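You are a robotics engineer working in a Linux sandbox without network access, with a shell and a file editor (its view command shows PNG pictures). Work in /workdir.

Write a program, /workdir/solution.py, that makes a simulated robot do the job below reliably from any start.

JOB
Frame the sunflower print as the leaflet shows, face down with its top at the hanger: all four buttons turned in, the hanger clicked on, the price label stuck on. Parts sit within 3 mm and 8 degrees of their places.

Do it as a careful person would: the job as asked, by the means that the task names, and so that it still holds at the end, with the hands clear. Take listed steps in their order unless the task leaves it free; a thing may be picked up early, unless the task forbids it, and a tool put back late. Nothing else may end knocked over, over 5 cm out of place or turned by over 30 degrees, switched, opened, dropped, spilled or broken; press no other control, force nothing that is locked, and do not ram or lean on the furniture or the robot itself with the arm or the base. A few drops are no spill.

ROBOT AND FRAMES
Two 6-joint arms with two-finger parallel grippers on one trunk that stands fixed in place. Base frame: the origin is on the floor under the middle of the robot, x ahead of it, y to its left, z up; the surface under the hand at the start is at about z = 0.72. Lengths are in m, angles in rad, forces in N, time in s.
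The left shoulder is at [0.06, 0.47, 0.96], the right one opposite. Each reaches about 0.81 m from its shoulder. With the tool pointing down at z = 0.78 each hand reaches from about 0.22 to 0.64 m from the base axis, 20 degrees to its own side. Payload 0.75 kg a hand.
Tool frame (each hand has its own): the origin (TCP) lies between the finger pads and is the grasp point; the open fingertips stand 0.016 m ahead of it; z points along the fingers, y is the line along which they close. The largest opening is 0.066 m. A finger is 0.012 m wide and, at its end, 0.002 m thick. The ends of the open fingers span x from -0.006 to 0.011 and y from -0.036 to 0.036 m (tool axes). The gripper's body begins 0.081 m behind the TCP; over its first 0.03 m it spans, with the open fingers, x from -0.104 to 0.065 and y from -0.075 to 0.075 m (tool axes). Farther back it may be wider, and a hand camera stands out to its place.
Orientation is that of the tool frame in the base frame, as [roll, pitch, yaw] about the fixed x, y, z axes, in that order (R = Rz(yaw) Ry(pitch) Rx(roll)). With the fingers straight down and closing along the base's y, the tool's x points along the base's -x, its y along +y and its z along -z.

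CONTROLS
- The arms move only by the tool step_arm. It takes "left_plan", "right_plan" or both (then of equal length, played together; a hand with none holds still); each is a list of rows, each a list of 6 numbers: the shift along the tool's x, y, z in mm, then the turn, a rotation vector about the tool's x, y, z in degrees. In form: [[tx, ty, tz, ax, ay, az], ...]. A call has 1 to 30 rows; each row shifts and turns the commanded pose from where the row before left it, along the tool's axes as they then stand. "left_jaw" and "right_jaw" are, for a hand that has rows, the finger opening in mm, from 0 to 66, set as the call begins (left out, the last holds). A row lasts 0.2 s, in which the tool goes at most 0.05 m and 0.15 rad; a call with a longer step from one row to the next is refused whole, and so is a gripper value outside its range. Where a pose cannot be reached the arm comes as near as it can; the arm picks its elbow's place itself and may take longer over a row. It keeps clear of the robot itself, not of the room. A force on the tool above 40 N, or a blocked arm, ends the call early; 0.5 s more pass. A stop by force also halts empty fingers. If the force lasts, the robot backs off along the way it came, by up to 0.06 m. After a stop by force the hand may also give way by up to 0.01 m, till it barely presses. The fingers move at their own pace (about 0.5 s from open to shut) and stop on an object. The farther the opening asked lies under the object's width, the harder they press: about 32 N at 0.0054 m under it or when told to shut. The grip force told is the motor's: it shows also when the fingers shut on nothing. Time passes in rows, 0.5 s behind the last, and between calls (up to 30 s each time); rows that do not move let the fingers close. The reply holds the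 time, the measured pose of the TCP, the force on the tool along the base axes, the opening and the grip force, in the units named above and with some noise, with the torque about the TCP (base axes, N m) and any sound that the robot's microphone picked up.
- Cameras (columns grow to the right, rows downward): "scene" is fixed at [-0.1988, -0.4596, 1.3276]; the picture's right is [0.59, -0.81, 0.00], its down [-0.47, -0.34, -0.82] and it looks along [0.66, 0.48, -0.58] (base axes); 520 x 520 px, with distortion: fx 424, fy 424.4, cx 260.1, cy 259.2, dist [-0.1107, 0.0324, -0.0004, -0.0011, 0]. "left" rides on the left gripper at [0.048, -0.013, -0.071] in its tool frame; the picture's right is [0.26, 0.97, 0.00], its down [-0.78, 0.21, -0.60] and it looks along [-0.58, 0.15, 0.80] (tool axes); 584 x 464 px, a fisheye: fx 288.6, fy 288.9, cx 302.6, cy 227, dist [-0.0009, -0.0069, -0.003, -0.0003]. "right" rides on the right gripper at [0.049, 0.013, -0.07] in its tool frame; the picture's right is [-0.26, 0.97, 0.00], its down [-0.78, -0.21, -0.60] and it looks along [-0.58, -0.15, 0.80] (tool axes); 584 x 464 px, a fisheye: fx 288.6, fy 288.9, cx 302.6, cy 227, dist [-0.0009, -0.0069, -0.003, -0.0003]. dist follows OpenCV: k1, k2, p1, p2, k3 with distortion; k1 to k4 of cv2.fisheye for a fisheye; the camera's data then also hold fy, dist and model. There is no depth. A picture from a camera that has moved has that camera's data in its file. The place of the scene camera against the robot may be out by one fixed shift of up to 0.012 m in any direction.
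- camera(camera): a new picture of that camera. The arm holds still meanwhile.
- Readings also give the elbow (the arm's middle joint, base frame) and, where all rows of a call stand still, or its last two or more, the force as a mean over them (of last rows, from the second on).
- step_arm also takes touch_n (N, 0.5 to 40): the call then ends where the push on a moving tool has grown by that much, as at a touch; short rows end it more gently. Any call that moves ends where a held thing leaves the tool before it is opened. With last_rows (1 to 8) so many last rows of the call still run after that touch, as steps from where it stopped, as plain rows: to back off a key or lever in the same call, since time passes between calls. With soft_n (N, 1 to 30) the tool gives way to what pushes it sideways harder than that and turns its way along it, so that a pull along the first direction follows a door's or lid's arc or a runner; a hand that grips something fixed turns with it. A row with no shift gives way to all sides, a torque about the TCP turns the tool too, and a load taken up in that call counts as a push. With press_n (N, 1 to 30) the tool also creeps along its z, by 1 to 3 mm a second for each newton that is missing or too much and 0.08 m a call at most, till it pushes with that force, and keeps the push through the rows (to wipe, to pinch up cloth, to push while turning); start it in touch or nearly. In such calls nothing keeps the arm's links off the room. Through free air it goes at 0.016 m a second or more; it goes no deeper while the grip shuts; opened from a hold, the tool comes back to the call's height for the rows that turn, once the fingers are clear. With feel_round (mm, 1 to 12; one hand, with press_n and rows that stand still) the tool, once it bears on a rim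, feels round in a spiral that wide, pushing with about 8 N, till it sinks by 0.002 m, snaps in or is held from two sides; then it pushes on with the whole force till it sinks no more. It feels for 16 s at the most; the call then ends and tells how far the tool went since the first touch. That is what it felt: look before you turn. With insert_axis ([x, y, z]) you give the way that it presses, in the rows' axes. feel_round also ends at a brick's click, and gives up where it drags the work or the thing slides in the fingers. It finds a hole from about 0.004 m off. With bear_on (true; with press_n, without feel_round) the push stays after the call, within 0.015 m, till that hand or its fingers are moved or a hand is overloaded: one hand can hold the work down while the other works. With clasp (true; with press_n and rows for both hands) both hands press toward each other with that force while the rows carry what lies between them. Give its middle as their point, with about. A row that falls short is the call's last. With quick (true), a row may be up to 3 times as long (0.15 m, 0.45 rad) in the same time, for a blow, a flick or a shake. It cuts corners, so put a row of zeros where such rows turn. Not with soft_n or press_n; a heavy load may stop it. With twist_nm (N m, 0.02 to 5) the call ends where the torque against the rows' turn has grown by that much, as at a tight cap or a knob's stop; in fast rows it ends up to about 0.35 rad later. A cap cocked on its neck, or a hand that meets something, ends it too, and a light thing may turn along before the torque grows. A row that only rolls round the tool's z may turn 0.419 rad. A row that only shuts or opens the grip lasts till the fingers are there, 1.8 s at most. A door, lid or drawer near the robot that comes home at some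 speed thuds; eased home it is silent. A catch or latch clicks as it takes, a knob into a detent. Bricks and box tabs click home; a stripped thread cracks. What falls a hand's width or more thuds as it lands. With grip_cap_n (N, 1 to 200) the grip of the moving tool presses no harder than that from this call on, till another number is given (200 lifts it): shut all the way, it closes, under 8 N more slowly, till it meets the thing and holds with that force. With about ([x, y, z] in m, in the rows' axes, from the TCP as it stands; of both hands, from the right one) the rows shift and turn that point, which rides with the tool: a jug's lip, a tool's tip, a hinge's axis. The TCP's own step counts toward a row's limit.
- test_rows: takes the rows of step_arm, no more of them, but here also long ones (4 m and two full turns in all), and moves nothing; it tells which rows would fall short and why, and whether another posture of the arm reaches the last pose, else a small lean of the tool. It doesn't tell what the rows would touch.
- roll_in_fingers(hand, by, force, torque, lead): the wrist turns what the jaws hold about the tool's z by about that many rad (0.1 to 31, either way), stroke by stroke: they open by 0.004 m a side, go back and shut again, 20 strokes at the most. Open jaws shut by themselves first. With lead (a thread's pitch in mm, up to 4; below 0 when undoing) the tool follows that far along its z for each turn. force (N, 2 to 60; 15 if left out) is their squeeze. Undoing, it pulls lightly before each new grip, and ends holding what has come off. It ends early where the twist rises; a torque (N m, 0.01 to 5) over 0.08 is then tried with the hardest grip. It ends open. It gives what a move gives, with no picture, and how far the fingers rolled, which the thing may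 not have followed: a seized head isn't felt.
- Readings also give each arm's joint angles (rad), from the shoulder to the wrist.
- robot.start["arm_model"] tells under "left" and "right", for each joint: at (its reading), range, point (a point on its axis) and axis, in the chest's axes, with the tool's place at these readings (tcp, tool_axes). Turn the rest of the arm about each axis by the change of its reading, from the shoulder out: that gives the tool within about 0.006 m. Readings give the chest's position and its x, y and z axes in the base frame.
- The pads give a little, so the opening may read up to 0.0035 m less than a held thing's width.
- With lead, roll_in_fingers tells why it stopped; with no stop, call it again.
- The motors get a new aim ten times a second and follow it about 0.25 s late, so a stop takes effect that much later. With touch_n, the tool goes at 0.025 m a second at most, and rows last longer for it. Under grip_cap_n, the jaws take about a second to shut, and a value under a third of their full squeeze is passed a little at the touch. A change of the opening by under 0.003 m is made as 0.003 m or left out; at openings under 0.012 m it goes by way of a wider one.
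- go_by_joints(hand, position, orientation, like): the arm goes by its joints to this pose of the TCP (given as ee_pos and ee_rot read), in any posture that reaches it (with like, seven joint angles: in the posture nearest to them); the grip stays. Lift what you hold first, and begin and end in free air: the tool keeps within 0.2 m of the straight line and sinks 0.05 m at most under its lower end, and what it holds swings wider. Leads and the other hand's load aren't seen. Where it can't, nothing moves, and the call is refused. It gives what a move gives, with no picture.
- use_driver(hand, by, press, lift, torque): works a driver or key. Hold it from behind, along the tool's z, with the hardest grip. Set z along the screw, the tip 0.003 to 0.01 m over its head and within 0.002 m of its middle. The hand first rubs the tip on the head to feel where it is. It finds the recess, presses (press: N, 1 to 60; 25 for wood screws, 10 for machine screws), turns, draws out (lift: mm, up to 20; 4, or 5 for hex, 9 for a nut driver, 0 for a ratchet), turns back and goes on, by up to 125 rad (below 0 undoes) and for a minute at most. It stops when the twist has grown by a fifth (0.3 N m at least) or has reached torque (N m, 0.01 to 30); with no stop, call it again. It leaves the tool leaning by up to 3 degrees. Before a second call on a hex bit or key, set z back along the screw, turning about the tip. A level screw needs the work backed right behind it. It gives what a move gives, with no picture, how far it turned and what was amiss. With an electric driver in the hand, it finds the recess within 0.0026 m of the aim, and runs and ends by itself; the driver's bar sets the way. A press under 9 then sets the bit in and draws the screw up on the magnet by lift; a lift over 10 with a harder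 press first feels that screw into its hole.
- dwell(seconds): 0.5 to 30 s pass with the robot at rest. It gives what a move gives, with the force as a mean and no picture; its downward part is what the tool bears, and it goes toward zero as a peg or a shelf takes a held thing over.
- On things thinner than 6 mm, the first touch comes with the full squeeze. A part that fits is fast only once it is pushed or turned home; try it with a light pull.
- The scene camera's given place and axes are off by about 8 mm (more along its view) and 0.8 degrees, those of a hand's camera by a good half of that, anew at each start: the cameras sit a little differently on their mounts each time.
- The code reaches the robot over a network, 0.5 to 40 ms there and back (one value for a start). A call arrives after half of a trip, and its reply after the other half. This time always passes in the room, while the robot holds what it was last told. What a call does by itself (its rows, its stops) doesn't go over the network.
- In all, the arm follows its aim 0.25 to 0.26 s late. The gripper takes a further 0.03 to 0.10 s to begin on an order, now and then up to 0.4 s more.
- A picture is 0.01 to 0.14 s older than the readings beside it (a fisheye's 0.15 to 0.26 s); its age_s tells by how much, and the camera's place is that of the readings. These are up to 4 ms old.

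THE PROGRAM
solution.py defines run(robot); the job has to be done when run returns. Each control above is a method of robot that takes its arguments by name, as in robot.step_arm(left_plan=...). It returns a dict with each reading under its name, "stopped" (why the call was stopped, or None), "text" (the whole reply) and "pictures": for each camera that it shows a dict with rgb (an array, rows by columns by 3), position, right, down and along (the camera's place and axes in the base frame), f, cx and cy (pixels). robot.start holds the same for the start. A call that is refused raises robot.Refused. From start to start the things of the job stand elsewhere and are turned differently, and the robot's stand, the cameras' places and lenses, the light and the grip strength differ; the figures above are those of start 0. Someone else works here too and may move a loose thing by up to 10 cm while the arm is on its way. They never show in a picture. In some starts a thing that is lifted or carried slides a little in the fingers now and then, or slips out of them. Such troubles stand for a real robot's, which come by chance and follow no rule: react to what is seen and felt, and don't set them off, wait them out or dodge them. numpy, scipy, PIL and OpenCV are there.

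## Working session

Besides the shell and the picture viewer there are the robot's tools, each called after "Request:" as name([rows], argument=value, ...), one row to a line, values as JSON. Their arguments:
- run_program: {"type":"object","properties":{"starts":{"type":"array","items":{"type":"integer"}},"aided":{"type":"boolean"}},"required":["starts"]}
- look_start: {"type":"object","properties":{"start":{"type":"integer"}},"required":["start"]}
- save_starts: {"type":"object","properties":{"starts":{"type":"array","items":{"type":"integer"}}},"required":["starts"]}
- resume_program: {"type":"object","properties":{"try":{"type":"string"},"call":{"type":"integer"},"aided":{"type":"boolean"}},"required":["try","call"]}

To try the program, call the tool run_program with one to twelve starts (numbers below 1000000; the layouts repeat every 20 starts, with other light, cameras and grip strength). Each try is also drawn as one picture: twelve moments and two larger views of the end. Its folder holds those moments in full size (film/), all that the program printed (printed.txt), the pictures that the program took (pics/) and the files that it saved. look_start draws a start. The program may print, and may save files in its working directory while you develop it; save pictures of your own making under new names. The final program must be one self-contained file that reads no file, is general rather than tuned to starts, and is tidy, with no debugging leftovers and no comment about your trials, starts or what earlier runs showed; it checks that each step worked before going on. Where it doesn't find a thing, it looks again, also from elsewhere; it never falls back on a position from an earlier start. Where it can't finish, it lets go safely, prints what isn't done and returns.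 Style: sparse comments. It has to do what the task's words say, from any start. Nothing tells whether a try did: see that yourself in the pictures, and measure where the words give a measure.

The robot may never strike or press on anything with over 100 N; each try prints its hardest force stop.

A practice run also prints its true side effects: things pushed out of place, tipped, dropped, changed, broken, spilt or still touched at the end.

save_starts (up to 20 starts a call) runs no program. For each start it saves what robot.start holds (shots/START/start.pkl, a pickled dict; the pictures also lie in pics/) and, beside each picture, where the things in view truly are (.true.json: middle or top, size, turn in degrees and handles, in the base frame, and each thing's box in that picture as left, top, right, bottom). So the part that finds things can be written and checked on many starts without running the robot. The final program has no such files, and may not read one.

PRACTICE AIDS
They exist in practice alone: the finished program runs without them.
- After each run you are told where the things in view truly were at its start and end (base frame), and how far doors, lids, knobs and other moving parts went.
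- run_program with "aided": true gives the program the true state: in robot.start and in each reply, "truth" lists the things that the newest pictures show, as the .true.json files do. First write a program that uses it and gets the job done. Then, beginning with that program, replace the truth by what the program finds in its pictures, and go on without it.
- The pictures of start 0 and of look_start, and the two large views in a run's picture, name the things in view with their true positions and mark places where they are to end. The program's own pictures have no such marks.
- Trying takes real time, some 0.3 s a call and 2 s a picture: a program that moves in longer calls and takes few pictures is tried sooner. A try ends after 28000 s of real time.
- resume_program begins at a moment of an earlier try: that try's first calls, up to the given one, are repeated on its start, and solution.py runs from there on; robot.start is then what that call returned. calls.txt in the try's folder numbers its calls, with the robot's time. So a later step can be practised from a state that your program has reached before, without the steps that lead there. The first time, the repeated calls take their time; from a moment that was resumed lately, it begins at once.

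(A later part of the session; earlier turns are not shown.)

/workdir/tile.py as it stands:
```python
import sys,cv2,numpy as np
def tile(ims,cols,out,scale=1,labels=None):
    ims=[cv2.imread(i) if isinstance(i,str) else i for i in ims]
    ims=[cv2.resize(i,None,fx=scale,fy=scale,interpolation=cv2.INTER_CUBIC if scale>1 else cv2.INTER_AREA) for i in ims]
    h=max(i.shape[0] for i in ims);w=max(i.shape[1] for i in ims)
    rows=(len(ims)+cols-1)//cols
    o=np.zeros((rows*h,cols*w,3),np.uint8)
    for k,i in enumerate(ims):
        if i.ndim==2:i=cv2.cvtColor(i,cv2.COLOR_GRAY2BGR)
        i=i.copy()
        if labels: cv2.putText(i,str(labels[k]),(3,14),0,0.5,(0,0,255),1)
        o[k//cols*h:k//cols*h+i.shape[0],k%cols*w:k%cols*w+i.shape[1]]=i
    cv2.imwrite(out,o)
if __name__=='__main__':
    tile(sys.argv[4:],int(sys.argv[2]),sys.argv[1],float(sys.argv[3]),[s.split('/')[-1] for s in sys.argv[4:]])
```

View /workdir/v/a.png

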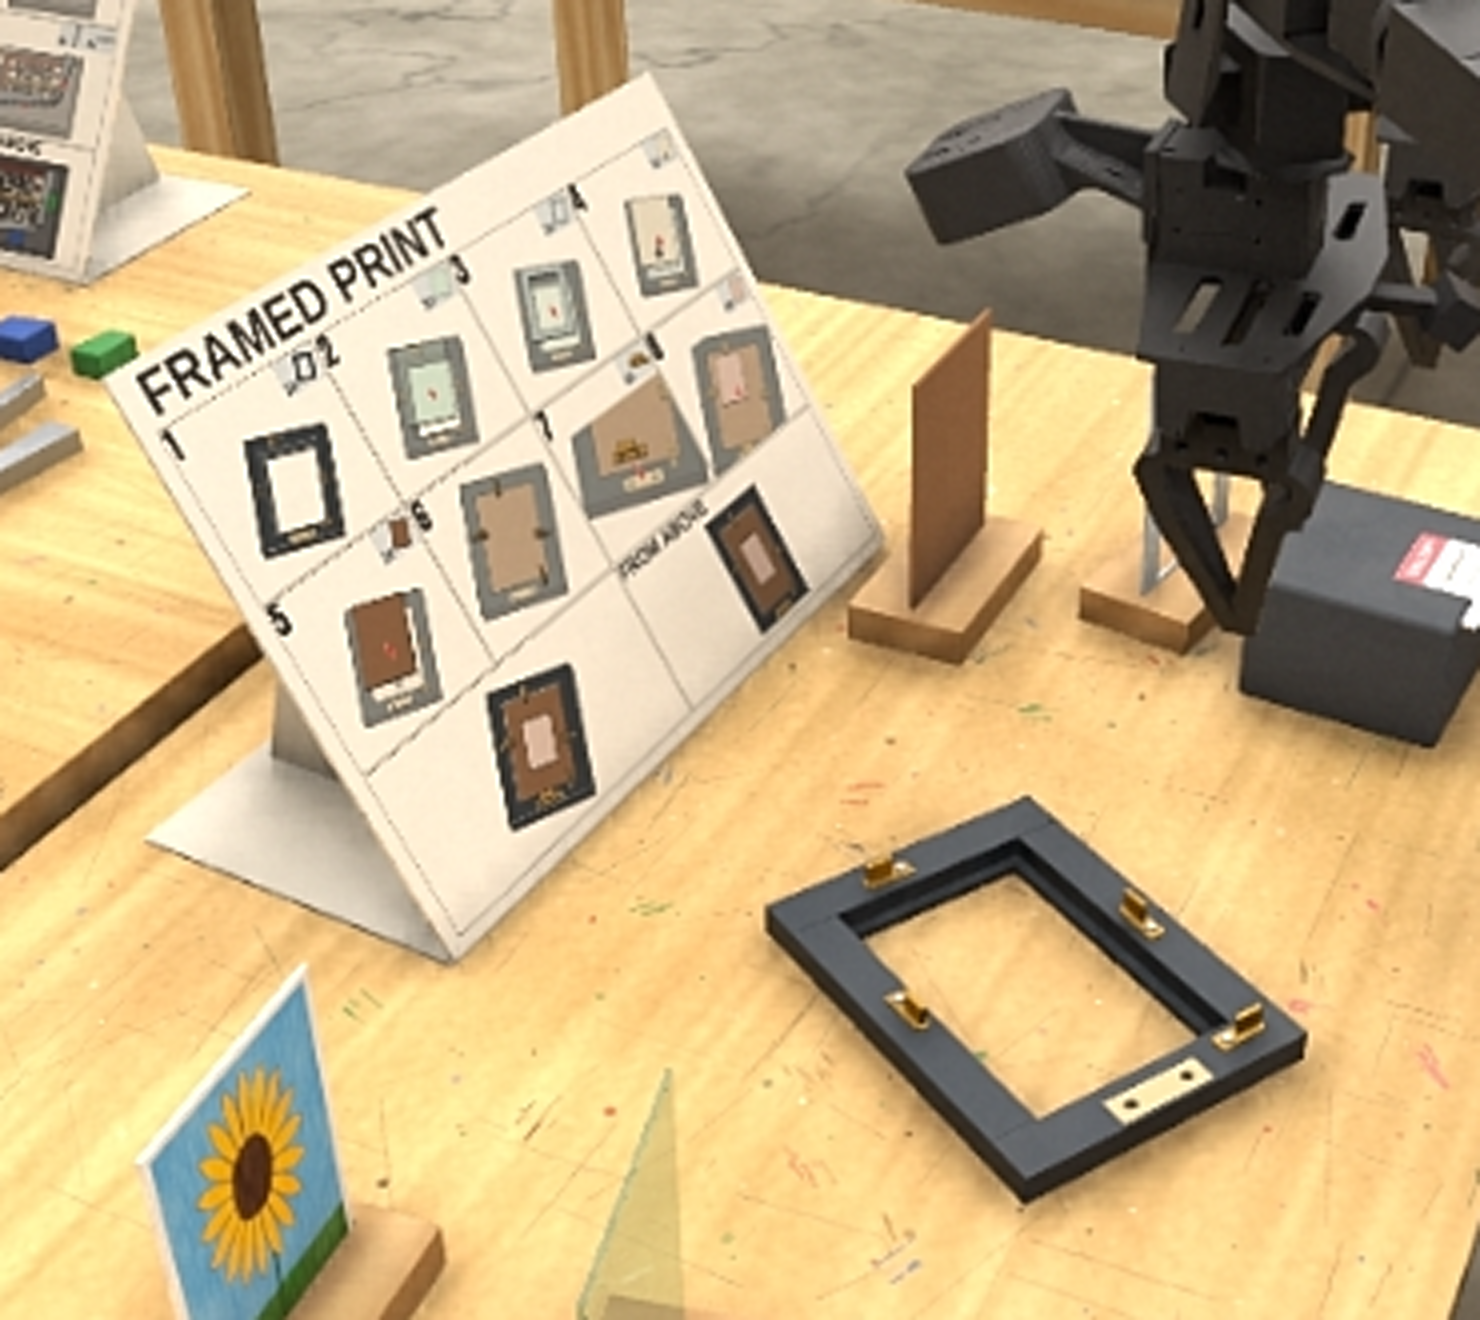

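```bash
cd /workdir; mkdir -p dev; cat > dev/base.py <<'E'
import time, pickle
import numpy as np, cv2
from scipy.spatial.transform import Rotation as Rot
np.set_printoptions(precision=4, suppress=True, linewidth=160)
def unit(v):
    v=np.asarray(v,float); return v/np.linalg.norm(v)
def pose(R=None,p=(0,0,0)):
    T=np.eye(4)
    if R is not None: T[:3,:3]=R
    T[:3,3]=p; return T
def rot(v): return Rot.from_rotvec(np.asarray(v,float)).as_matrix()
def rotvec(R): return Rot.from_matrix(R).as_rotvec()
def inv(T): return pose(T[:3,:3].T,-T[:3,:3].T@T[:3,3])
def frame_zy(z,y,p):
    z=unit(z); y=np.asarray(y,float); y=unit(y-z*(y@z)); return pose(np.c_[np.cross(y,z),y,z],p)
def frame_zx(z,x,p):
    z=unit(z); x=np.asarray(x,float); x=unit(x-z*(x@z)); return pose(np.c_[x,np.cross(z,x),z],p)
def between(A,B,s):
    return pose(A[:3,:3]@rot(s*rotvec(A[:3,:3].T@B[:3,:3])),A[:3,3]+s*(B[:3,3]-A[:3,3]))
LOG=[]
class Arm:
    def __init__(s,robot,side):
        s.robot=robot; s.side=side; s.take(robot.start); s.cmd=s.T.copy()
    def take(s,r):
        n=s.side; s.r=r
        s.T=pose(Rot.from_euler('xyz',r[n+'_ee_rot']).as_matrix(),r[n+'_ee_pos'])
        s.q=np.array(r[n+'_joint angles']); s.F=np.array(r[n+'_ft_force']); s.gap=r[n+'_finger_gap']
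    def rows(s,Ts):
        out=[];c=s.cmd
        for T in Ts:
            D=inv(c)@T; out.append([float(x) for x in np.r_[D[:3,3]*1000,np.degrees(rotvec(D[:3,:3]))]]); c=T
        return out
    def play(s,Ts,jaw=None,**kw):
        for i in range(0,len(Ts),30):
            part=Ts[i:i+30]; a={s.side+'_plan':s.rows(part)}
            if jaw is not None: a[s.side+'_jaw']=jaw
            t=time.time()
            r=s.robot.step_arm(**a,**kw); s.take(r); s.cmd=part[-1]
            s.report(time.time()-t)
            if r['stopped']: break
        return r
    def report(s,dt=0):
        r=s.r
        print(s.side,'t=%.1f'%r['time'],'dp',(s.T[:3,3]-s.cmd[:3,3])*1000,'dr',np.degrees(rotvec(s.T[:3,:3]@s.cmd[:3,:3].T)).round(1),'F',s.F,'q',s.q,r['stopped'],list(r.get('pictures',{})),'%.1f'%dt)
    def move(s,T,step=0.03,turn=0.1,**kw):
        D=inv(s.cmd)@T
        n=int(max(1,np.ceil(np.linalg.norm(D[:3,3])/step),np.ceil(np.linalg.norm(rotvec(D[:3,:3]))/turn)))
        return s.play([between(s.cmd,T,(i+1)/n) for i in range(n)],**kw)
    def look(s,tag='',cam=None):
        r=s.robot.camera(camera=cam or s.side); s.take(r)
        LOG.append((tag,cam or s.side,r)); return r['pictures'][cam or s.side]
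def cam_in_tool(arm):
    st=arm.robot.start; p=st['pictures'][arm.side]; n=arm.side
    T=pose(Rot.from_euler('xyz',st[n+'_ee_rot']).as_matrix(),st[n+'_ee_pos'])
    return inv(T)@pose(np.c_[p['right'],p['down'],p['along']],p['position'])
def save(): pickle.dump(LOG,open('log.pkl','wb'))
E
cat > dev/e1.py <<'E'
def run(robot):
    L=Arm(robot,'left'); R=Arm(robot,'right')
    tr={t['name']:t for t in robot.start['truth']} if isinstance(robot.start['truth'],list) else robot.start['truth']
    print(type(robot.start['truth']), [a for a in dir(robot) if not a.startswith('_')])
    r=L.play([L.cmd]); print(r['text']); print(r.keys())
    L.play([L.cmd]); 
    # leaflet
    for y in [0.16,0.05]:
      for x,z in [(0.60,0.98),(0.57,0.88)]:
        d=unit([0.8,-0.25,-0.05]); 
        T=frame_zx([0.95,-0.3,-0.02],[0,0,1],[x,y,z])
        print(robot.test_rows(left_plan=L.rows([T]))['text'][:300])
        L.move(T); L.look('leaf')
    L.move(frame_zx([0,0,-1],[-1,0,0],[0.4,0.25,1.0]))
    for y in [-0.06]:
      for x,z in [(0.60,0.98),(0.57,0.88)]:
        T=frame_zx([0.95,0.3,-0.02],[0,0,1],[x,y,z])
        R.move(T); R.look('leaf')
    R.move(frame_zx([0,0,-1],[-1,0,0],[0.35,-0.25,1.0]))
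    R.move(frame_zx([0,0,-1],[-1,0,0],[0.32,-0.3,0.86])); R.look('label')
    R.move(frame_zx([0,0,-1],[-1,0,0],[0.35,-0.3,1.0]))
    h=np.array(tr['picture hanger']['centre'])
    for a in [0,1.57,2.6]:
        L.move(frame_zx([0,0,-1],[-np.cos(a),np.sin(a),0],h+[0,0,0.04])); L.look('hanger')
    L.move(frame_zx([0,0,-1],[-1,0,0],[0.35,0.1,0.9]))
    f=np.array(tr['picture frame']['centre'])
    L.move(frame_zx([0.2,-0.3,-1],[-1,0,0],f+[-0.08,0.02,0.06])); L.look('frame')
    L.move(frame_zx([0.2,-0.3,-1],[-1,0,0],f+[-0.02,0.02,0.12])); L.look('frame')
    save()
E
cat dev/base.py dev/e1.py > solution.py
```

```text
(no output)
```

Request:
run_program(starts=[13], aided=true)

```text
start 13: the program crashed; ended at 8 s after 5 calls; force stops 0; side effects: none; picture: runs/003_start13/film.png
truly, at the start (base frame, m): picture frame middle [0.389, -0.051, 0.728], turned -92.0 degrees; glass pane middle [0.464, 0.325, 0.802], turned -95.0 degrees; window mat middle [0.522, -0.261, 0.802], turned -108.0 degrees; sunflower print middle [0.587, 0.413, 0.802], turned -66.0 degrees; backing board middle [0.68, -0.268, 0.802], turned -79.0 degrees; price label middle [0.297, -0.309, 0.795], turned -60.0 degrees; picture hanger middle [0.408, 0.113, 0.725], turned -155.0 degrees; left turn button middle [0.393, 0.009, 0.741], turned to 0.0 degrees (shut 0.0, open 90.0); label feeder middle [0.337, -0.286, 0.757], turned -60.0 degrees; bottom turn button middle [0.475, -0.034, 0.741], turned to 0.0 degrees (shut 0.0, open 90.0); top turn button middle [0.301, -0.101, 0.741], turned to 0.0 degrees (shut 0.0, open 90.0); right turn button middle [0.385, -0.112, 0.741], turned to 0.0 degrees (shut 0.0, open 90.0); sheet holder middle [0.521, -0.261,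 0.731], turned -108.0 degrees; hanger block middle [0.34, 0.34, 0.729], turned -90.0 degrees; sheet holder middle [0.466, 0.325, 0.731], turned -95.0 degrees; framing leaflet middle [0.725, 0.045, 0.853], turned -90.0 degrees
truly, at the end (base frame, m): picture frame middle [0.389, -0.051, 0.728], turned -92.0 degrees; glass pane middle [0.464, 0.325, 0.802], turned -95.0 degrees; window mat middle [0.522, -0.261, 0.802], turned -108.0 degrees; sunflower print middle [0.587, 0.413, 0.802], turned -66.0 degrees; backing board middle [0.68, -0.268, 0.802], turned -79.0 degrees; price label middle [0.297, -0.309, 0.795], turned -60.0 degrees; picture hanger middle [0.408, 0.113, 0.725], turned -155.0 degrees; framing leaflet middle [0.725, 0.045, 0.853], turned -90.0 degrees; label feeder middle [0.337, -0.286, 0.757], turned -60.0 degrees; right turn button middle [0.385, -0.112, 0.741], turned to 0.0 degrees (shut 0.0, open 90.0); bottom turn button middle [0.475, -0.034, 0.741], turned to 0.0 degrees (shut 0.0, open 90.0); sheet holder middle [0.466, 0.325, 0.731], turned -95.0 degrees; sheet holder middle [0.521, -0.261, 0.731], turned -108.0 degrees; left turn button middle [0.393, 0.009, 0.741], turned to 0.0 degrees (shut 0.0, open 90.0); top turn button middle [0.301, -0.101, 0.741], turned to 0.0 degrees (shut 0.0, open 90.0); sheet holder middle [0.588, 0.414, 0.731], turned -66.0 degrees
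truly, parts that move: left turn button turns from 0 (shut) to 90 (open) degrees: 0 at the start, 0 to 0 on the way, 0 at the end; bottom turn button turns from 0 (shut) to 90 (open) degrees: 0 at the start, 0 to 0 on the way, 0 at the end; top turn button turns from 0 (shut) to 90 (open) degrees: 0 at the start, 0 to 0 on the way, 0 at the end; right turn button turns from 0 (shut) to 90 (open) degrees: 0 at the start, 0 to 0 on the way, 0 at the end
 0.     1.004 -0.002  1.595  0.962] None [] 0.5
time: 0.8
left_ee_pos: [0.3498, 0.0549, 0.9867]
left_ee_rot: [3.129, -0.005, -3.14]
left_ft_force: [0.8, -1.5, 1.6]
left_mean force: [1.12, -1.43, 0.55]
left_wrist_torque: [0.11, 0.1, 0.02]
left_finger_gap: 0.0659
left_grip_force: 0.0
left_joint angles: [0.962, 0.557, 0.0, 1.004, -0.002, 1.595, 0.962]
left_elbow: [0.1801, 0.2988, 1.1831]
right_ee_pos: [0.3934, -0.2294, 1.0285]
right_ee_rot: [-3.134, -0.008, -3.14]
right_ft_force: [-2.3, -1.1, -1.7]
right_mean force: [-0.94, -1.29, -1.27]
right_wrist_torque: [0.23, -0.19, 0.03]
right_finger_gap: 0.0659
right_grip_force: 0.0
right_joint angles: [0.625, 0.185, 0.0, 1.438, 0.0, 1.531, 0.621]
right_elbow: [0.1521, -0.403, 1.244]
left joints allow a turn about the tool's z of: [4.014, -2.094]
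chest position: [-0.0001, -0.0002, 0.9601]
chest axes: [[1.0, 0.0, 0.0], [0.0, 1.0, 0.0], [0.0, 0.0, 1.0]]
dict_keys(['stopped', 'text', 'time', 'left_ee_pos', 'left_ee_rot', 'left_ft_force', 'left_mean force', 'left_wrist_torque', 'left_finger_gap', 'left_grip_force', 'left_joint angles', 'left_elbow', 'right_ee_pos', 'right_ee_rot', 'right_ft_force', 'right_mean force', 'right_wrist_torque', 'right_finger_gap', 'right_grip_force', 'right_joint angles', 'right_elbow', "left joints allow a turn about the tool's z of", 'chest position', 'chest axes', 'truth', 'pictures'])
left t=1.5 dp [0.2 0.1 0. ] dr [ 0.1 -0.1 -0.1] F [ 0.6 -1.   1.8] q [ 0.962  0.557  0.     1.004 -0.002  1.595  0.962] None [] 0.4
left hand would fall short: row 1 (row 1: joint 4 at its end (1 is at the shoulder); short by 0.039 m and 0.436 rad; another posture of the arm reaches the last pose)
left t=7.5 dp [-36.4 -12.9   3.4] dr [ 16.1  -2.5 -18. ] F [-8.5  4.6  2.8] q [ 0.552  0.431  0.     1.887  3.053  0.644 -0.206] None [] 3.2
Traceback (most recent call last):
  File "solution.py", line 69, in run
    L.move(T); L.look('leaf')
               ~~~~~~^^^^^^^^
  File "solution.py", line 50, in look
    r=s.robot.camera(camera=cam or s.side); s.take(r)
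                                            ~~~~~~^^^
  File "solution.py", line 26, in take
    s.T=pose(Rot.from_euler('xyz',r[n+'_ee_rot']).as_matrix(),r[n+'_ee_pos'])
                                  ~^^^^^^^^^^^^^
KeyError: 'left_ee_rot'
```

```bash
cd /workdir; python3 - <<'E'
s=open('dev/base.py').read()
s=s.replace("LOG=[]","""L1,OFF,L2,L3=np.hypot(.3,.06),np.arctan2(.06,.3),.3,.2
LO=np.array([-3.054,-1.815,.035,-3.054,-1.832,-3.054]); HI=np.array([3.054,1.221,3.106,3.054,2.199,3.054])
def Rz(a): c,s=np.cos(a),np.sin(a); return np.array([[c,-s,0],[s,c,0],[0,0,1.]])
def Ry(a): c,s=np.cos(a),np.sin(a); return np.array([[c,0,s],[0,1.,0],[-s,0,c]])
def Rx(a): c,s=np.cos(a),np.sin(a); return np.array([[1.,0,0],[0,c,-s],[0,s,c]])
def fk(S,q):
    A=Rz(q[0]); e=S+L1*A@[np.sin(q[1]+OFF),0,np.cos(q[1]+OFF)]
    B=A@Ry(q[1]+q[2]); w=e+L2*B[:,2]
    R=B@Rz(q[3])@Ry(q[4])@Rz(q[5])
    return pose(R,w+L3*R[:,2])
def ik_all(S,T,margin=0.05):
    w=T[:3,3]-L3*T[:3,2]-S
    d=np.linalg.norm(w); c=(d*d-L1*L1-L2*L2)/(2*L1*L2)
    if abs(c)>0.985: return []
    b=np.arccos(c); a1=np.arctan2(w[1],w[0])
    up=np.arctan2(np.hypot(w[0],w[1]),w[2])-np.arctan2(L2*np.sin(b),L1+L2*np.cos(b))
    q2=up-OFF; q4=b+OFF
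    M=(Rz(a1)@Ry(q2+q4)).T@T[:3,:3]
    out=[]
    for s in (1,-1):
        q=np.array([a1,q2,q4,np.arctan2(s*M[1,2],s*M[0,2]),s*np.arccos(np.clip(M[2,2],-1,1)),np.arctan2(s*M[2,1],-s*M[2,0])])
        if np.all(q>LO+margin) and np.all(q<HI-margin): out.append(q)
    return out
LOG=[]""")
s=s.replace("s.robot=robot; s.side=side; s.take(robot.start); s.cmd=s.T.copy()","""s.robot=robot; s.side=side; s.sign=np.array([-1,1,1,-1,1,-1.]) if side=='left' else np.ones(6)
        s.S=np.array([0.06,0.47 if side=='left' else -0.47,0.96]); s.take(robot.start); s.cmd=s.T.copy()""")
s=s.replace("s.q=np.array(r[n+'_joint angles']);","s.q=np.delete(np.array(r[n+'_joint angles']),2)*s.sign;")
s=s.replace("""r=s.robot.camera(camera=cam or s.side); s.take(r)
        LOG.append((tag,cam or s.side,r)); return r['pictures'][cam or s.side]""","""r=s.robot.camera(camera=cam or s.side)
        LOG.append((tag,cam or s.side,r,s.r)); return r['pictures'][cam or s.side]
    def near(s,T,q=None):
        q=s.q if q is None else q
        c=ik_all(s.S,T)
        return min(c,key=lambda a:np.abs(a-q).sum()) if c else None
    def joint(s,T,q1=None,**kw):
        q0=s.near(s.cmd); q1=s.near(T) if q1 is None else q1
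        if q1 is None: print('unreachable',T[:3,3]); return None
        n=int(max(1,np.ceil(np.abs(q1-q0).max()/0.1)))
        while True:
            Ts=[s.cmd]+[fk(s.S,q0+(q1-q0)*(i+1)/n) for i in range(n)]
            D=[inv(a)@b for a,b in zip(Ts,Ts[1:])]
            if max(np.linalg.norm(d[:3,3]) for d in D)<0.04 and max(np.linalg.norm(rotvec(d[:3,:3])) for d in D)<0.14: break
            n+=1
        return s.play(Ts[1:],**kw)""")
open('dev/base.py','w').write(s)
E
cat > dev/e1.py <<'E'
def run(robot):
    L=Arm(robot,'left'); R=Arm(robot,'right')
    tr={t['name']:t for t in robot.start['truth']}
    print(fk(L.S,L.q)-L.T,fk(R.S,R.q)-R.T)
    L.joint(frame_zx([0,0,-1],[-1,0,0],[0.35,0.2,1.05]))
    for x,y,z in [(0.60,0.13,1.0),(0.57,0.13,0.9),(0.56,0.02,0.88)]:
        L.joint(frame_zx([0.7,-0.2,-0.9],[-1,0,0],[x,y,z])); L.look('leaf')
    L.joint(frame_zx([0,0,-1],[-1,0,0],[0.4,0.25,1.05]))
    for x,y,z in [(0.60,-0.06,1.0),(0.59,-0.06,0.92),(0.56,-0.06,0.85)]:
        R.joint(frame_zx([0.7,0.2,-0.9],[-1,0,0],[x,y,z])); R.look('leaf')
    R.joint(frame_zx([0,0,-1],[-1,0,0],[0.4,-0.1,1.05]))
    R.joint(frame_zx([0,0,-1],[-1,0,0],[0.35,-0.25,1.0]))
    R.joint(frame_zx([0,0,-1],[-1,0,0],[0.29,-0.3,0.86])); R.look('label')
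    R.joint(frame_zx([0,0,-1],[-1,0,0],[0.35,-0.3,1.0]))
    h=np.array(tr['picture hanger']['centre'])
    L.joint(frame_zx([0,0,-1],[-1,0,0],h+[0,0,0.2]))
    for a in [0,-1.,1.57,2.6]:
        L.joint(frame_zx([0,0,-1],[-np.cos(a),np.sin(a),0],h+[0,0,0.04])); L.look('hanger')
    L.joint(frame_zx([0,0,-1],[-1,0,0],[0.35,0.1,0.9]))
    f=np.array(tr['picture frame']['centre'])
    L.joint(frame_zx([0.2,-0.3,-1],[-1,0,0],f+[-0.08,0.02,0.06])); L.look('frame')
    L.joint(frame_zx([0.2,-0.3,-1],[-1,0,0],f+[-0.02,0.02,0.12])); L.look('frame')
    save()
E
cat dev/base.py dev/e1.py > solution.py
```

```text
(no output)
```

Request:
run_program(starts=[13], aided=true)

```text
start 13: the program ran to its end; ended at 46 s after 33 calls; force stops 0; side effects: none; picture: runs/004_start13/film.png
truly, at the start (base frame, m): picture frame middle [0.389, -0.051, 0.728], turned -92.0 degrees; glass pane middle [0.464, 0.325, 0.802], turned -95.0 degrees; window mat middle [0.522, -0.261, 0.802], turned -108.0 degrees; sunflower print middle [0.587, 0.413, 0.802], turned -66.0 degrees; backing board middle [0.68, -0.268, 0.802], turned -79.0 degrees; price label middle [0.297, -0.309, 0.795], turned -60.0 degrees; picture hanger middle [0.408, 0.113, 0.725], turned -155.0 degrees; left turn button middle [0.393, 0.009, 0.741], turned to 0.0 degrees (shut 0.0, open 90.0); label feeder middle [0.337, -0.286, 0.757], turned -60.0 degrees; bottom turn button middle [0.475, -0.034, 0.741], turned to 0.0 degrees (shut 0.0, open 90.0); top turn button middle [0.301, -0.101, 0.741], turned to 0.0 degrees (shut 0.0, open 90.0); right turn button middle [0.385, -0.112, 0.741], turned to 0.0 degrees (shut 0.0, open 90.0); sheet holder middle [0.521, -0.261, 0.731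], turned -108.0 degrees; hanger block middle [0.34, 0.34, 0.729], turned -90.0 degrees; sheet holder middle [0.466, 0.325, 0.731], turned -95.0 degrees; framing leaflet middle [0.725, 0.045, 0.853], turned -90.0 degrees
truly, at the end (base frame, m): picture frame middle [0.389, -0.051, 0.728], turned -92.0 degrees; glass pane middle [0.464, 0.325, 0.802], turned -95.0 degrees; window mat middle [0.522, -0.261, 0.802], turned -108.0 degrees; sunflower print middle [0.587, 0.413, 0.802], turned -66.0 degrees; backing board middle [0.68, -0.268, 0.802], turned -79.0 degrees; price label middle [0.297, -0.309, 0.795], turned -60.0 degrees; picture hanger middle [0.408, 0.113, 0.725], turned -155.0 degrees; left turn button middle [0.393, 0.009, 0.741], turned to 0.0 degrees (shut 0.0, open 90.0); right turn button middle [0.385, -0.112, 0.741], turned to 0.0 degrees (shut 0.0, open 90.0); top turn button middle [0.301, -0.101, 0.741], turned to 0.0 degrees (shut 0.0, open 90.0); bottom turn button middle [0.475, -0.034, 0.741], turned to 0.0 degrees (shut 0.0, open 90.0); label feeder middle [0.337, -0.286, 0.757], turned -60.0 degrees; sheet holder middle [0.521, -0.261, 0.731], turned -108.0 degrees; framing leaflet middle [0.725, 0.045, 0.853], turned -90.0 degrees; sheet holder middle [0.466, 0.325, 0.731], turned -95.0 degrees; hanger block middle [0.34, 0.34, 0.729], turned -90.0 degrees
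truly, parts that move: left turn button turns from 0 (shut) to 90 (open) degrees: 0 at the start, 0 to 0 on the way, 0 at the end; bottom turn button turns from 0 (shut) to 90 (open) degrees: 0 at the start, 0 to 0 on the way, 0 at the end; top turn button turns from 0 (shut) to 90 (open) degrees: 0 at the start, 0 to 0 on the way, 0 at the end; right turn button turns from 0 (shut) to 90 (open) degrees: 0 at the start, 0 to 0 on the way, 0 at the end
003  1.574 -0.75 ] None [] 0.9
left t=3.7 dp [-5.1  0.1  2.8] dr [-0.3  0.7 -0.3] F [-13.7   8.9  -1.9] q [-0.63   0.59   1.038  0.267  0.892 -0.803] None [] 1.2
left t=5.1 dp [ 2.4 -1.   9.2] dr [-1.  -0.3  0.3] F [ 3.2 -2.1  3.4] q [-0.661  0.593  1.36   0.436  0.578 -1.04 ] None [] 0.7
left t=6.6 dp [-0.2  1.1  4.3] dr [-0.4  0.1 -0.2] F [-12.9  13.8  -0.8] q [-0.827  0.876  0.92   0.466  0.796 -1.134] None [] 0.8
left t=9.0 dp [ 3.4 -1.9 -7.4] dr [-0.2  0.4  0. ] F [10.2 -6.2  2.9] q [-0.571  0.171  1.41  -0.007  1.564 -0.569] None [] 1.4
right t=11.4 dp [-2.2 -2.9  0.2] dr [-0.5  0.6 -0. ] F [-14.1 -13.5  -3.6] q [ 0.73   0.852  0.569 -0.311  1.124  0.85 ] None [] 1.4
right t=12.7 dp [  1.1  -1.2 -10.2] dr [-0.9  0.7 -0.2] F [11.2 10.3  0.6] q [ 0.74   0.838  0.897 -0.391  0.841  0.991] None [] 0.7
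right t=14.1 dp [  0.4  -2.8 -12.6] dr [-0.9  1.  -0.2] F [ 9.3  9.1 -1.3] q [ 0.777  0.833  1.159 -0.538  0.627  1.204] None [] 0.7
right t=17.1 dp [  4.2   0.8 -18.6] dr [-1.6  0.8 -0.3] F [-1.2 -0.4 -5.5] q [ 0.827  0.592  0.792 -0.009  1.787  0.829] None [] 1.7
right t=19.6 dp [ 0.9  1.8 -4.2] dr [-0.6  0.4  0.1] F [7.4 6.8 1.8] q [ 0.653  0.051  1.726 -0.003  1.379  0.651] None [] 1.7
right t=21.4 dp [ 2.1  0.8 -1.1] dr [-0.3  0.3  0.1] F [ 6.5  6.4 -1.6] q [ 0.635  0.023  2.278 -0.002  0.848  0.634] None [] 1.0
right t=23.1 dp [-1.6 -0.7 -9.1] dr [-0.5  0.8  0.1] F [-0.1 -0.4 -5.6] q [ 0.532 -0.044  1.855  0.     1.346  0.529] None [] 1.0
left t=24.7 dp [-2.2  3.8  5. ] dr [-0.3  0.1  0. ] F [-10.2  10.1  -1.3] q [-0.794  0.518  1.258 -0.005  1.363 -0.792] None [] 1.2
left t=26.2 dp [ 1.8 -2.3 10.2] dr [-0.9 -0.6  0.1] F [ 2.2 -2.6  3.9] q [-0.798  0.745  1.408 -0.005  0.97  -0.794] None [] 1.0
left t=28.8 dp [ 0.3 -1.1  5.6] dr [-0.6 -0.2 -0.3] F [-4.1  5.4  3. ] q [-0.798  0.754  1.408 -0.007  0.969 -1.785] None [] 1.4
left t=34.6 dp [ 0.3 -0.9  4.9] dr [-0.4 -0.1  0.3] F [-9.1  9.   1.6] q [-0.798  0.757  1.405 -0.003  0.972  0.771] None [] 3.0
left t=37.4 dp [ 0.4 -1.1  4.8] dr [-0.5 -0.   0.8] F [-2.8  2.4  2.3] q [-0.798  0.759  1.405 -0.003  0.974  1.792] None [] 1.5
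left t=43.5 dp [  0.7   1.4 -10.9] dr [ 0.9  0.9 -0. ] F [ 5.4 -5.7 -3. ] q [-0.901  0.49   1.449 -0.003  1.225 -0.899] None [] 3.4
left t=45.3 dp [2.3 3.1 6.5] dr [ 0.1 -0.2  0.2] F [-5.1  8.8  1.9] q [-1.122  0.71   1.449  0.087  0.642 -1.211] None [] 1.3
left t=46.5 dp [-2.   2.  -1.8] dr [0.4 0.  0.2] F [-6.9  9.7 -0.4] q [-1.026  0.714  1.243  0.026  0.845 -1.07 ] None [] 0.7
```

```bash
cd /workdir; ls runs/004_start13 runs/004_start13/pics; head -12 runs/004_start13/printed.txt; python3 -c "
import cv2,glob
from tile import tile
f=sorted(glob.glob('runs/004_start13/pics/*.png'))
f=[x for x in f if '000_' not in x]
print(f)
tile([cv2.imread(x)[::-1,::-1] for x in f[:6]],3,'v/a.png',1)
tile([cv2.imread(x)[::-1,::-1] for x in f[6:]],3,'v/b.png',1)
"
```

```text
runs/004_start13:
calls.txt
film
film.png
log.pkl
pics
printed.txt
solution.py

runs/004_start13/pics:
000_left.json
000_left.png
000_right.json
000_right.png
000_scene.json
000_scene.png
003_left.json
003_left.png
006_left.json
006_left.png
008_left.json
008_left.png
012_right.json
012_right.png
014_right.json
014_right.png
016_right.json
016_right.png
021_right.json
021_right.png
026_left.json
026_left.png
029_left.json
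029_left.png
032_left.json
032_left.png
034_left.json
034_left.png
038_left.json
038_left.png
040_left.json
040_left.png
[[ 0.      0.0016 -0.0012  0.0001]
 [ 0.0015 -0.      0.0012 -0.0004]
 [ 0.0012  0.0012  0.     -0.0008]
 [ 0.      0.      0.      0.    ]] [[ 0.     -0.0023 -0.0006  0.0002]
 [-0.0023 -0.      0.0011  0.0004]
 [ 0.0006  0.0012  0.     -0.0003]
 [ 0.      0.      0.      0.    ]]
left t=1.6 dp [ 0.5 -2.8 -5.3] dr [0.5 0.8 0. ] F [ 8.9 -9.4  3.7] q [-0.752  0.143  1.442 -0.003  1.574 -0.75 ] None [] 0.9
left t=3.7 dp [-5.1  0.1  2.8] dr [-0.3  0.7 -0.3] F [-13.7   8.9  -1.9] q [-0.63   0.59   1.038  0.267  0.892 -0.803] None [] 1.2
left t=5.1 dp [ 2.4 -1.   9.2] dr [-1.  -0.3  0.3] F [ 3.2 -2.1  3.4] q [-0.661  0.593  1.36   0.436  0.578 -1.04 ] None [] 0.7
left t=6.6 dp [-0.2  1.1  4.3] dr [-0.4  0.1 -0.2] F [-12.9  13.8  -0.8] q [-0.827  0.876  0.92   0.466  0.796 -1.134] None [] 0.8
left t=9.0 dp [ 3.4 -1.9 -7.4] dr [-0.2  0.4  0. ] F [10.2 -6.2  2.9] q [-0.571  0.171  1.41  -0.007  1.564 -0.569] None [] 1.4
['runs/004_start13/pics/003_left.png', 'runs/004_start13/pics/006_left.png', 'runs/004_start13/pics/008_left.png', 'runs/004_start13/pics/012_right.png', 'runs/004_start13/pics/014_right.png', 'runs/004_start13/pics/016_right.png', 'runs/004_start13/pics/021_right.png', 'runs/004_start13/pics/026_left.png', 'runs/004_start13/pics/029_left.png', 'runs/004_start13/pics/032_left.png', 'runs/004_start13/pics/034_left.png', 'runs/004_start13/pics/038_left.png', 'runs/004_start13/pics/040_left.png']
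```

View /workdir/v/a.png

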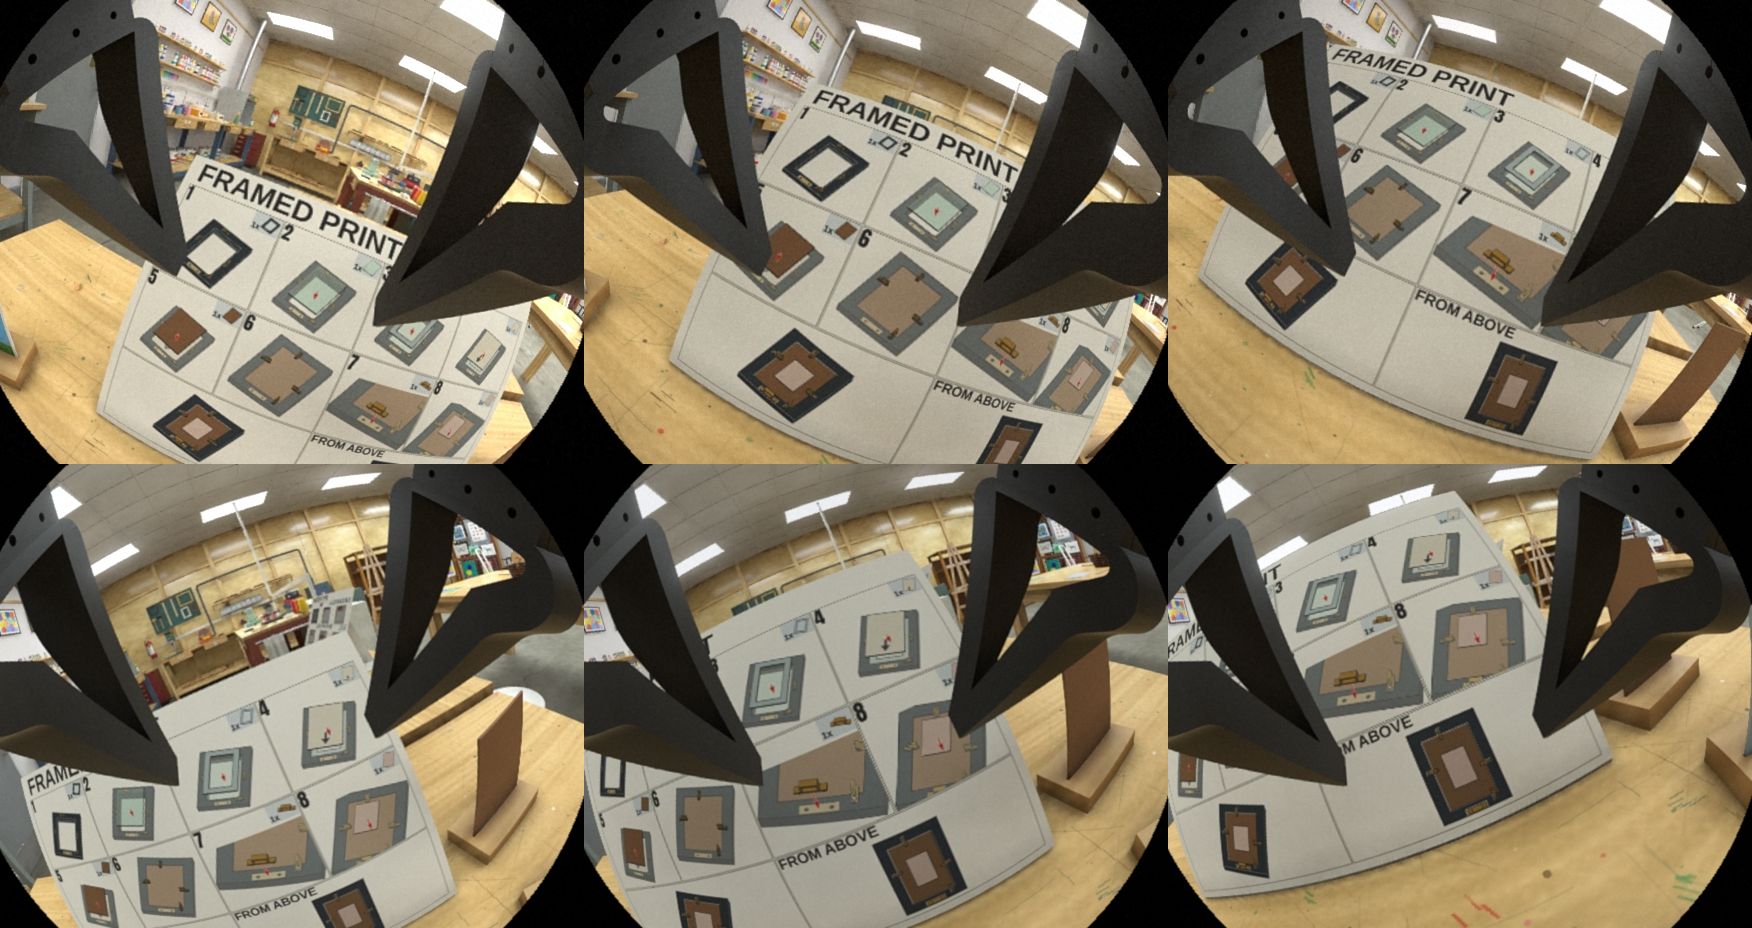

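View /workdir/v/b.png

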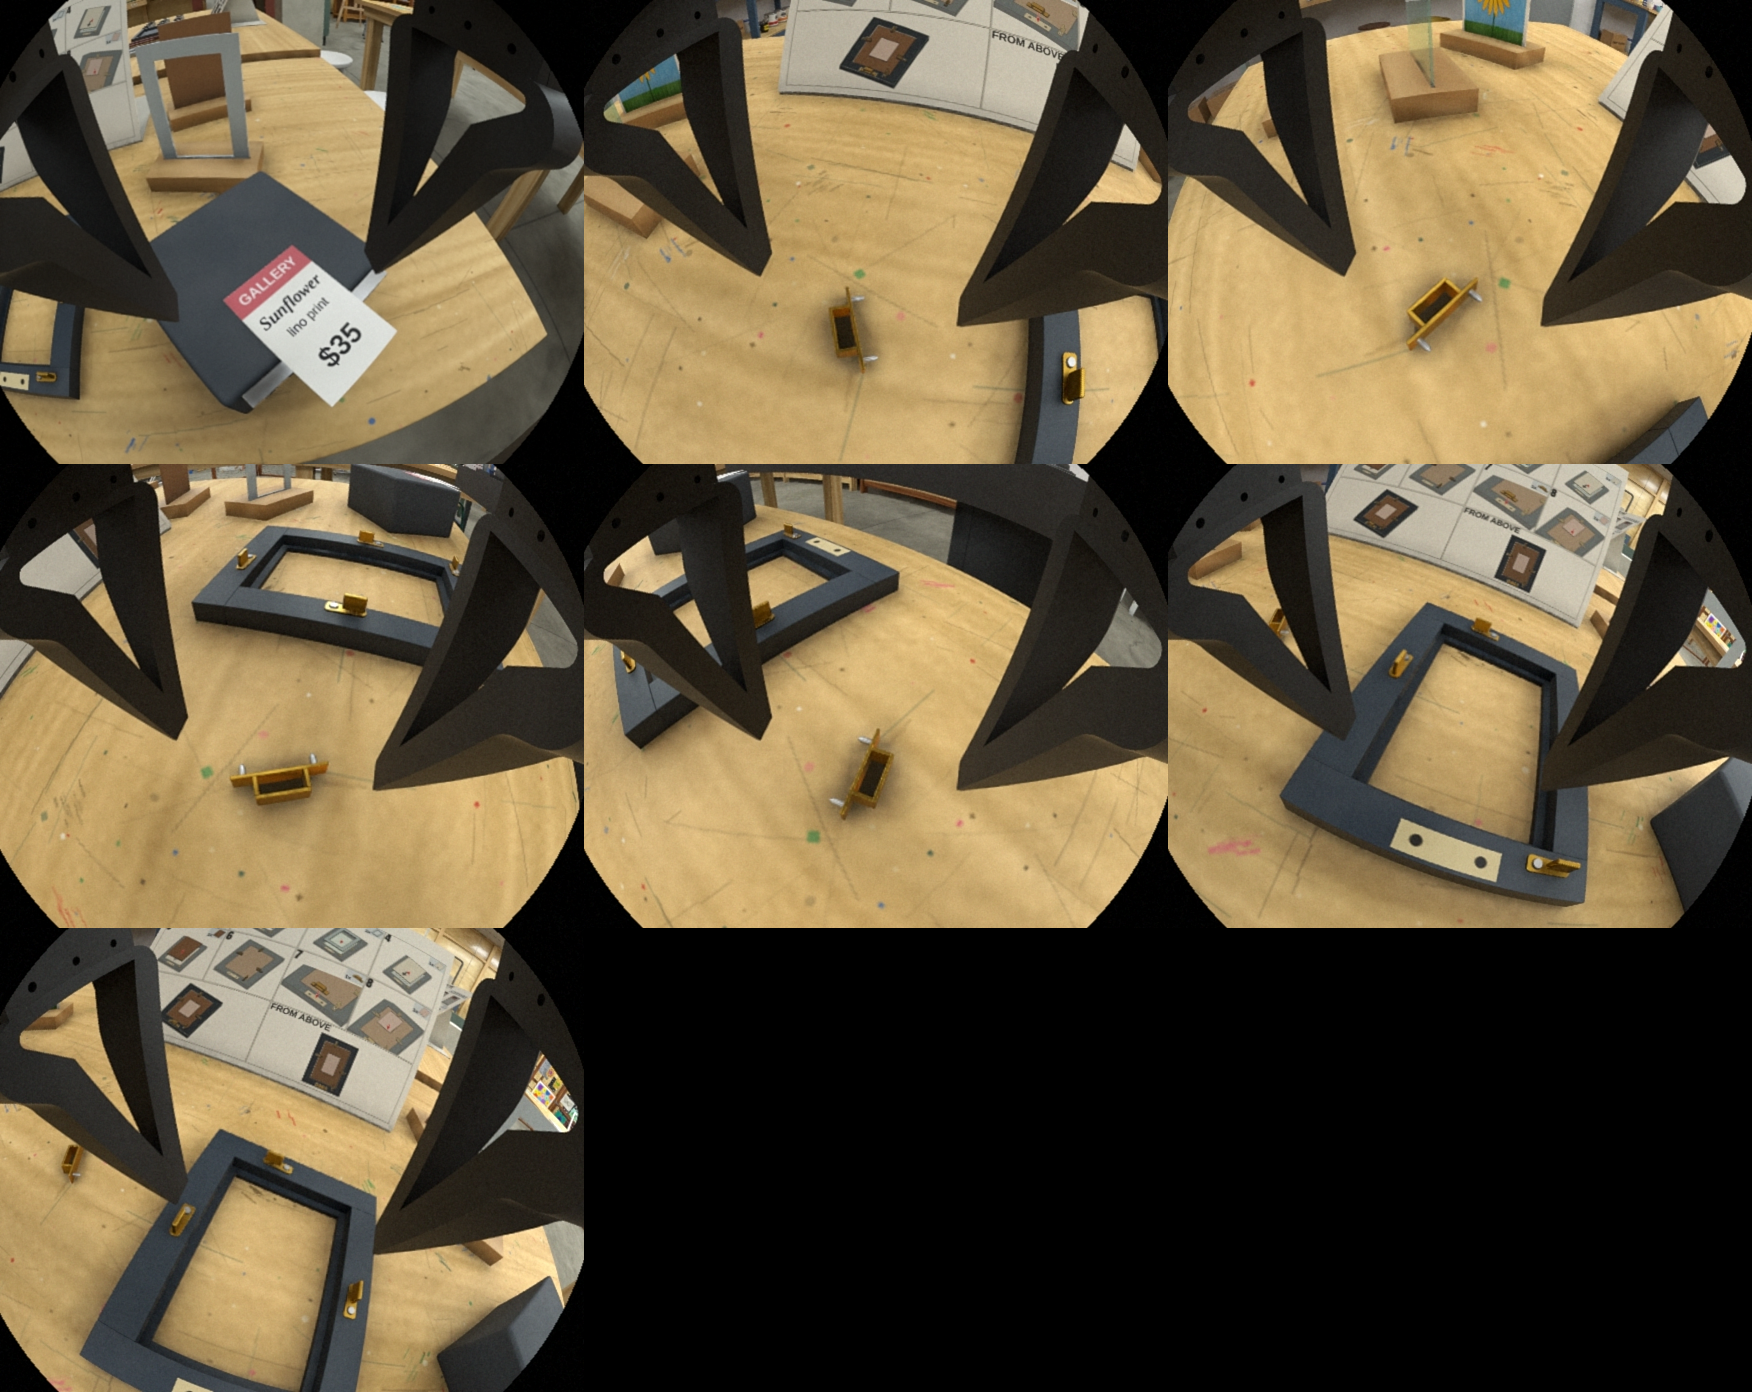

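View /workdir/runs/004_start13/film.png

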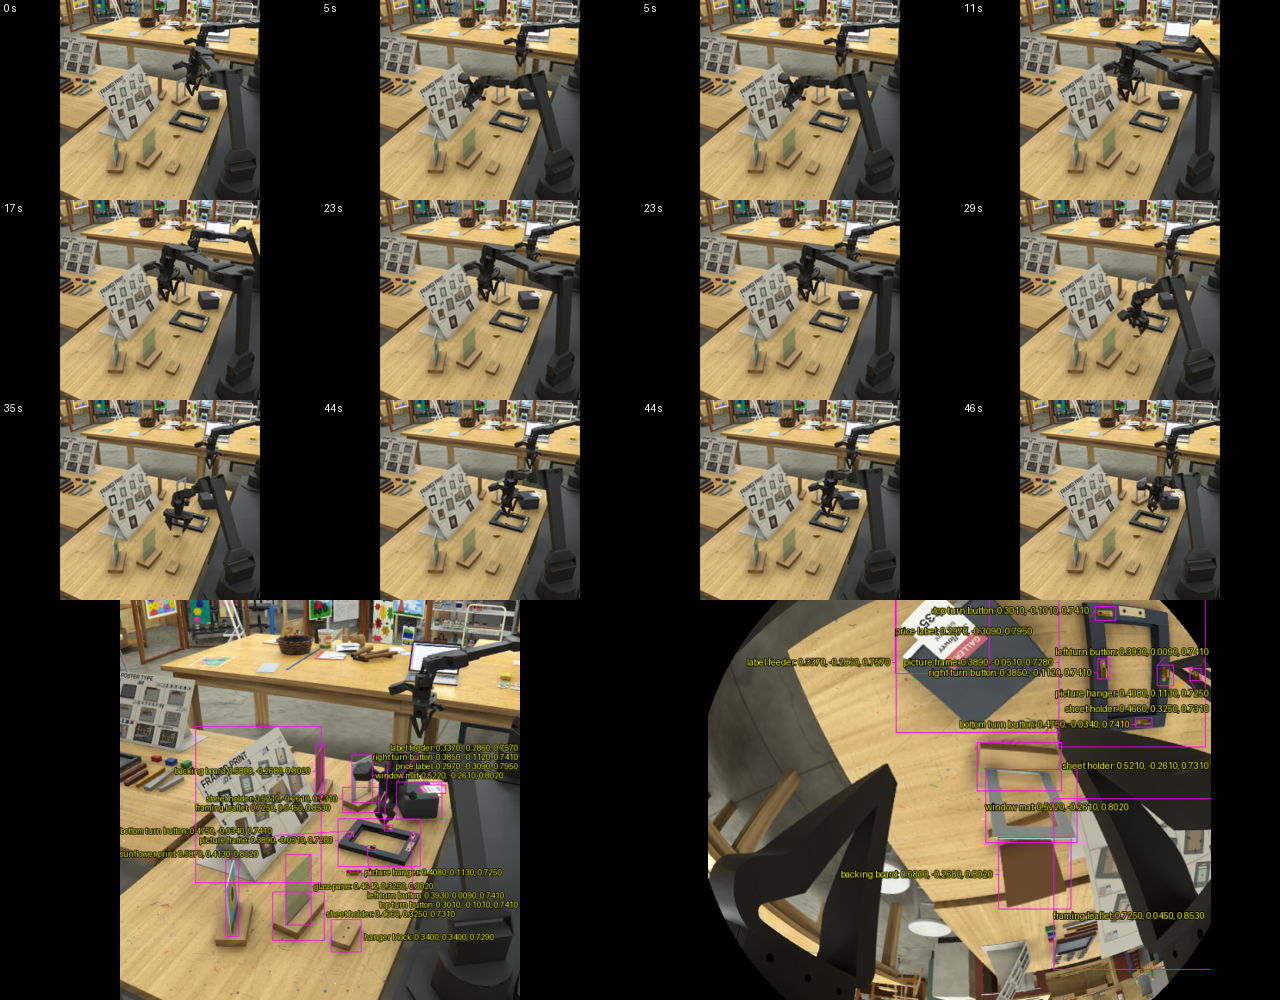

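```bash
cd /workdir; cat > dev/cam.py <<'E'
class Cam:
    def __init__(s,p,T=None):
        s.rgb=np.asarray(p['rgb']); s.f=np.array([p['f'],p.get('fy',p['f'])]); s.c=np.array([p['cx'],p['cy']])
        s.k=np.array(p.get('dist',[0]*5),float); s.fish=p.get('model')=='fisheye'
        s.T=pose(np.c_[p['right'],p['down'],p['along']],p['position']) if T is None else T
        u,_,vt=np.linalg.svd(s.T[:3,:3]); s.T[:3,:3]=u@vt
    def px(s,X):
        X=np.asarray(X,float); k=s.k
        if s.fish:
            r=np.hypot(X[...,0],X[...,1])+1e-12; t=np.arctan2(r,X[...,2]); t2=np.minimum(t*t,2.5)
            d=t*(1+t2*(k[0]+t2*(k[1]+t2*(k[2]+t2*k[3]))))/r
            return X[...,:2]*d[...,None]*s.f+s.c
        x=X[...,0]/X[...,2]; y=X[...,1]/X[...,2]; r2=x*x+y*y; d=1+r2*(k[0]+r2*(k[1]+r2*k[4]))
        return np.stack([x*d+2*k[2]*x*y+k[3]*(r2+2*x*x),y*d+k[2]*(r2+2*y*y)+2*k[3]*x*y],-1)*s.f+s.c
    def proj(s,P,T=None):
        T=s.T if T is None else T
        return s.px((np.asarray(P,float)-T[:3,3])@T[:3,:3])
    def ray(s,uv):
        uv=np.asarray(uv,float); m=(uv-s.c)/s.f; k=s.k
        if s.fish:
            d=np.linalg.norm(m,axis=-1)+1e-12; t=d.copy()
            for _ in range(8): t2=np.minimum(t*t,2.5); t=d/(1+t2*(k[0]+t2*(k[1]+t2*(k[2]+t2*k[3]))))
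            return np.concatenate([m*(np.sin(t)/d)[...,None],np.cos(t)[...,None]],-1)
        X=np.concatenate([m,np.ones_like(m[...,:1])],-1)
        for _ in range(10): X[...,:2]+=(uv-s.px(X))/s.f
        return X/np.linalg.norm(X,axis=-1,keepdims=True)
    def hit(s,uv,z,T=None):
        T=s.T if T is None else T
        d=s.ray(uv)@T[:3,:3].T
        return T[:3,3]+d*((z-T[2,3])/d[...,2])[...,None]
    def ortho(s,P,xr,yr,res,T=None):
        x,y=np.meshgrid(np.arange(xr[0],xr[1],res),np.arange(yr[1],yr[0],-res))
        uv=s.proj(P[:3,3]+x[...,None]*P[:3,0]+y[...,None]*P[:3,1],T).astype(np.float32)
        return cv2.remap(s.rgb,uv[...,0],uv[...,1],cv2.INTER_CUBIC)
E
cat > devlib.py <<'E'
exec(open('/workdir/dev/base.py').read()); exec(open('/workdir/dev/cam.py').read())
from tile import tile
def show(ims,cols=1,out='v/a.png',scale=1,labels=None): tile([np.ascontiguousarray(i[...,::-1]) if i.ndim==3 else i for i in ims],cols,out,scale,labels)
E
python3 - <<'E'
from devlib import *
log=pickle.load(open('runs/004_start13/log.pkl','rb'))
ims=[]
for i,(u0,v0,u1,v1) in [(5,(220,235,350,375)),(5,(130,110,390,260)),(2,(250,200,400,440))]:
    c=Cam(log[i][2]['pictures'][log[i][1]]); im=c.rgb[::-1,::-1][v0:v1,u0:u1]
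    s=700/max(im.shape[:2]); ims.append(cv2.resize(im,None,fx=s,fy=s,interpolation=cv2.INTER_CUBIC))
for i,(u0,v0) in [(7,(210,275)),(8,(225,265)),(9,(228,265)),(10,(235,260)),(11,(210,330)),(11,(330,360))]:
    c=Cam(log[i][2]['pictures'][log[i][1]]); im=c.rgb[::-1,::-1][v0:v0+105,u0:u0+125]
    ims.append(cv2.resize(im,None,fx=5,fy=5,interpolation=cv2.INTER_CUBIC))
show(ims[:3],3); show(ims[3:],3,'v/b.png')
E
```

```text
(no output)
```

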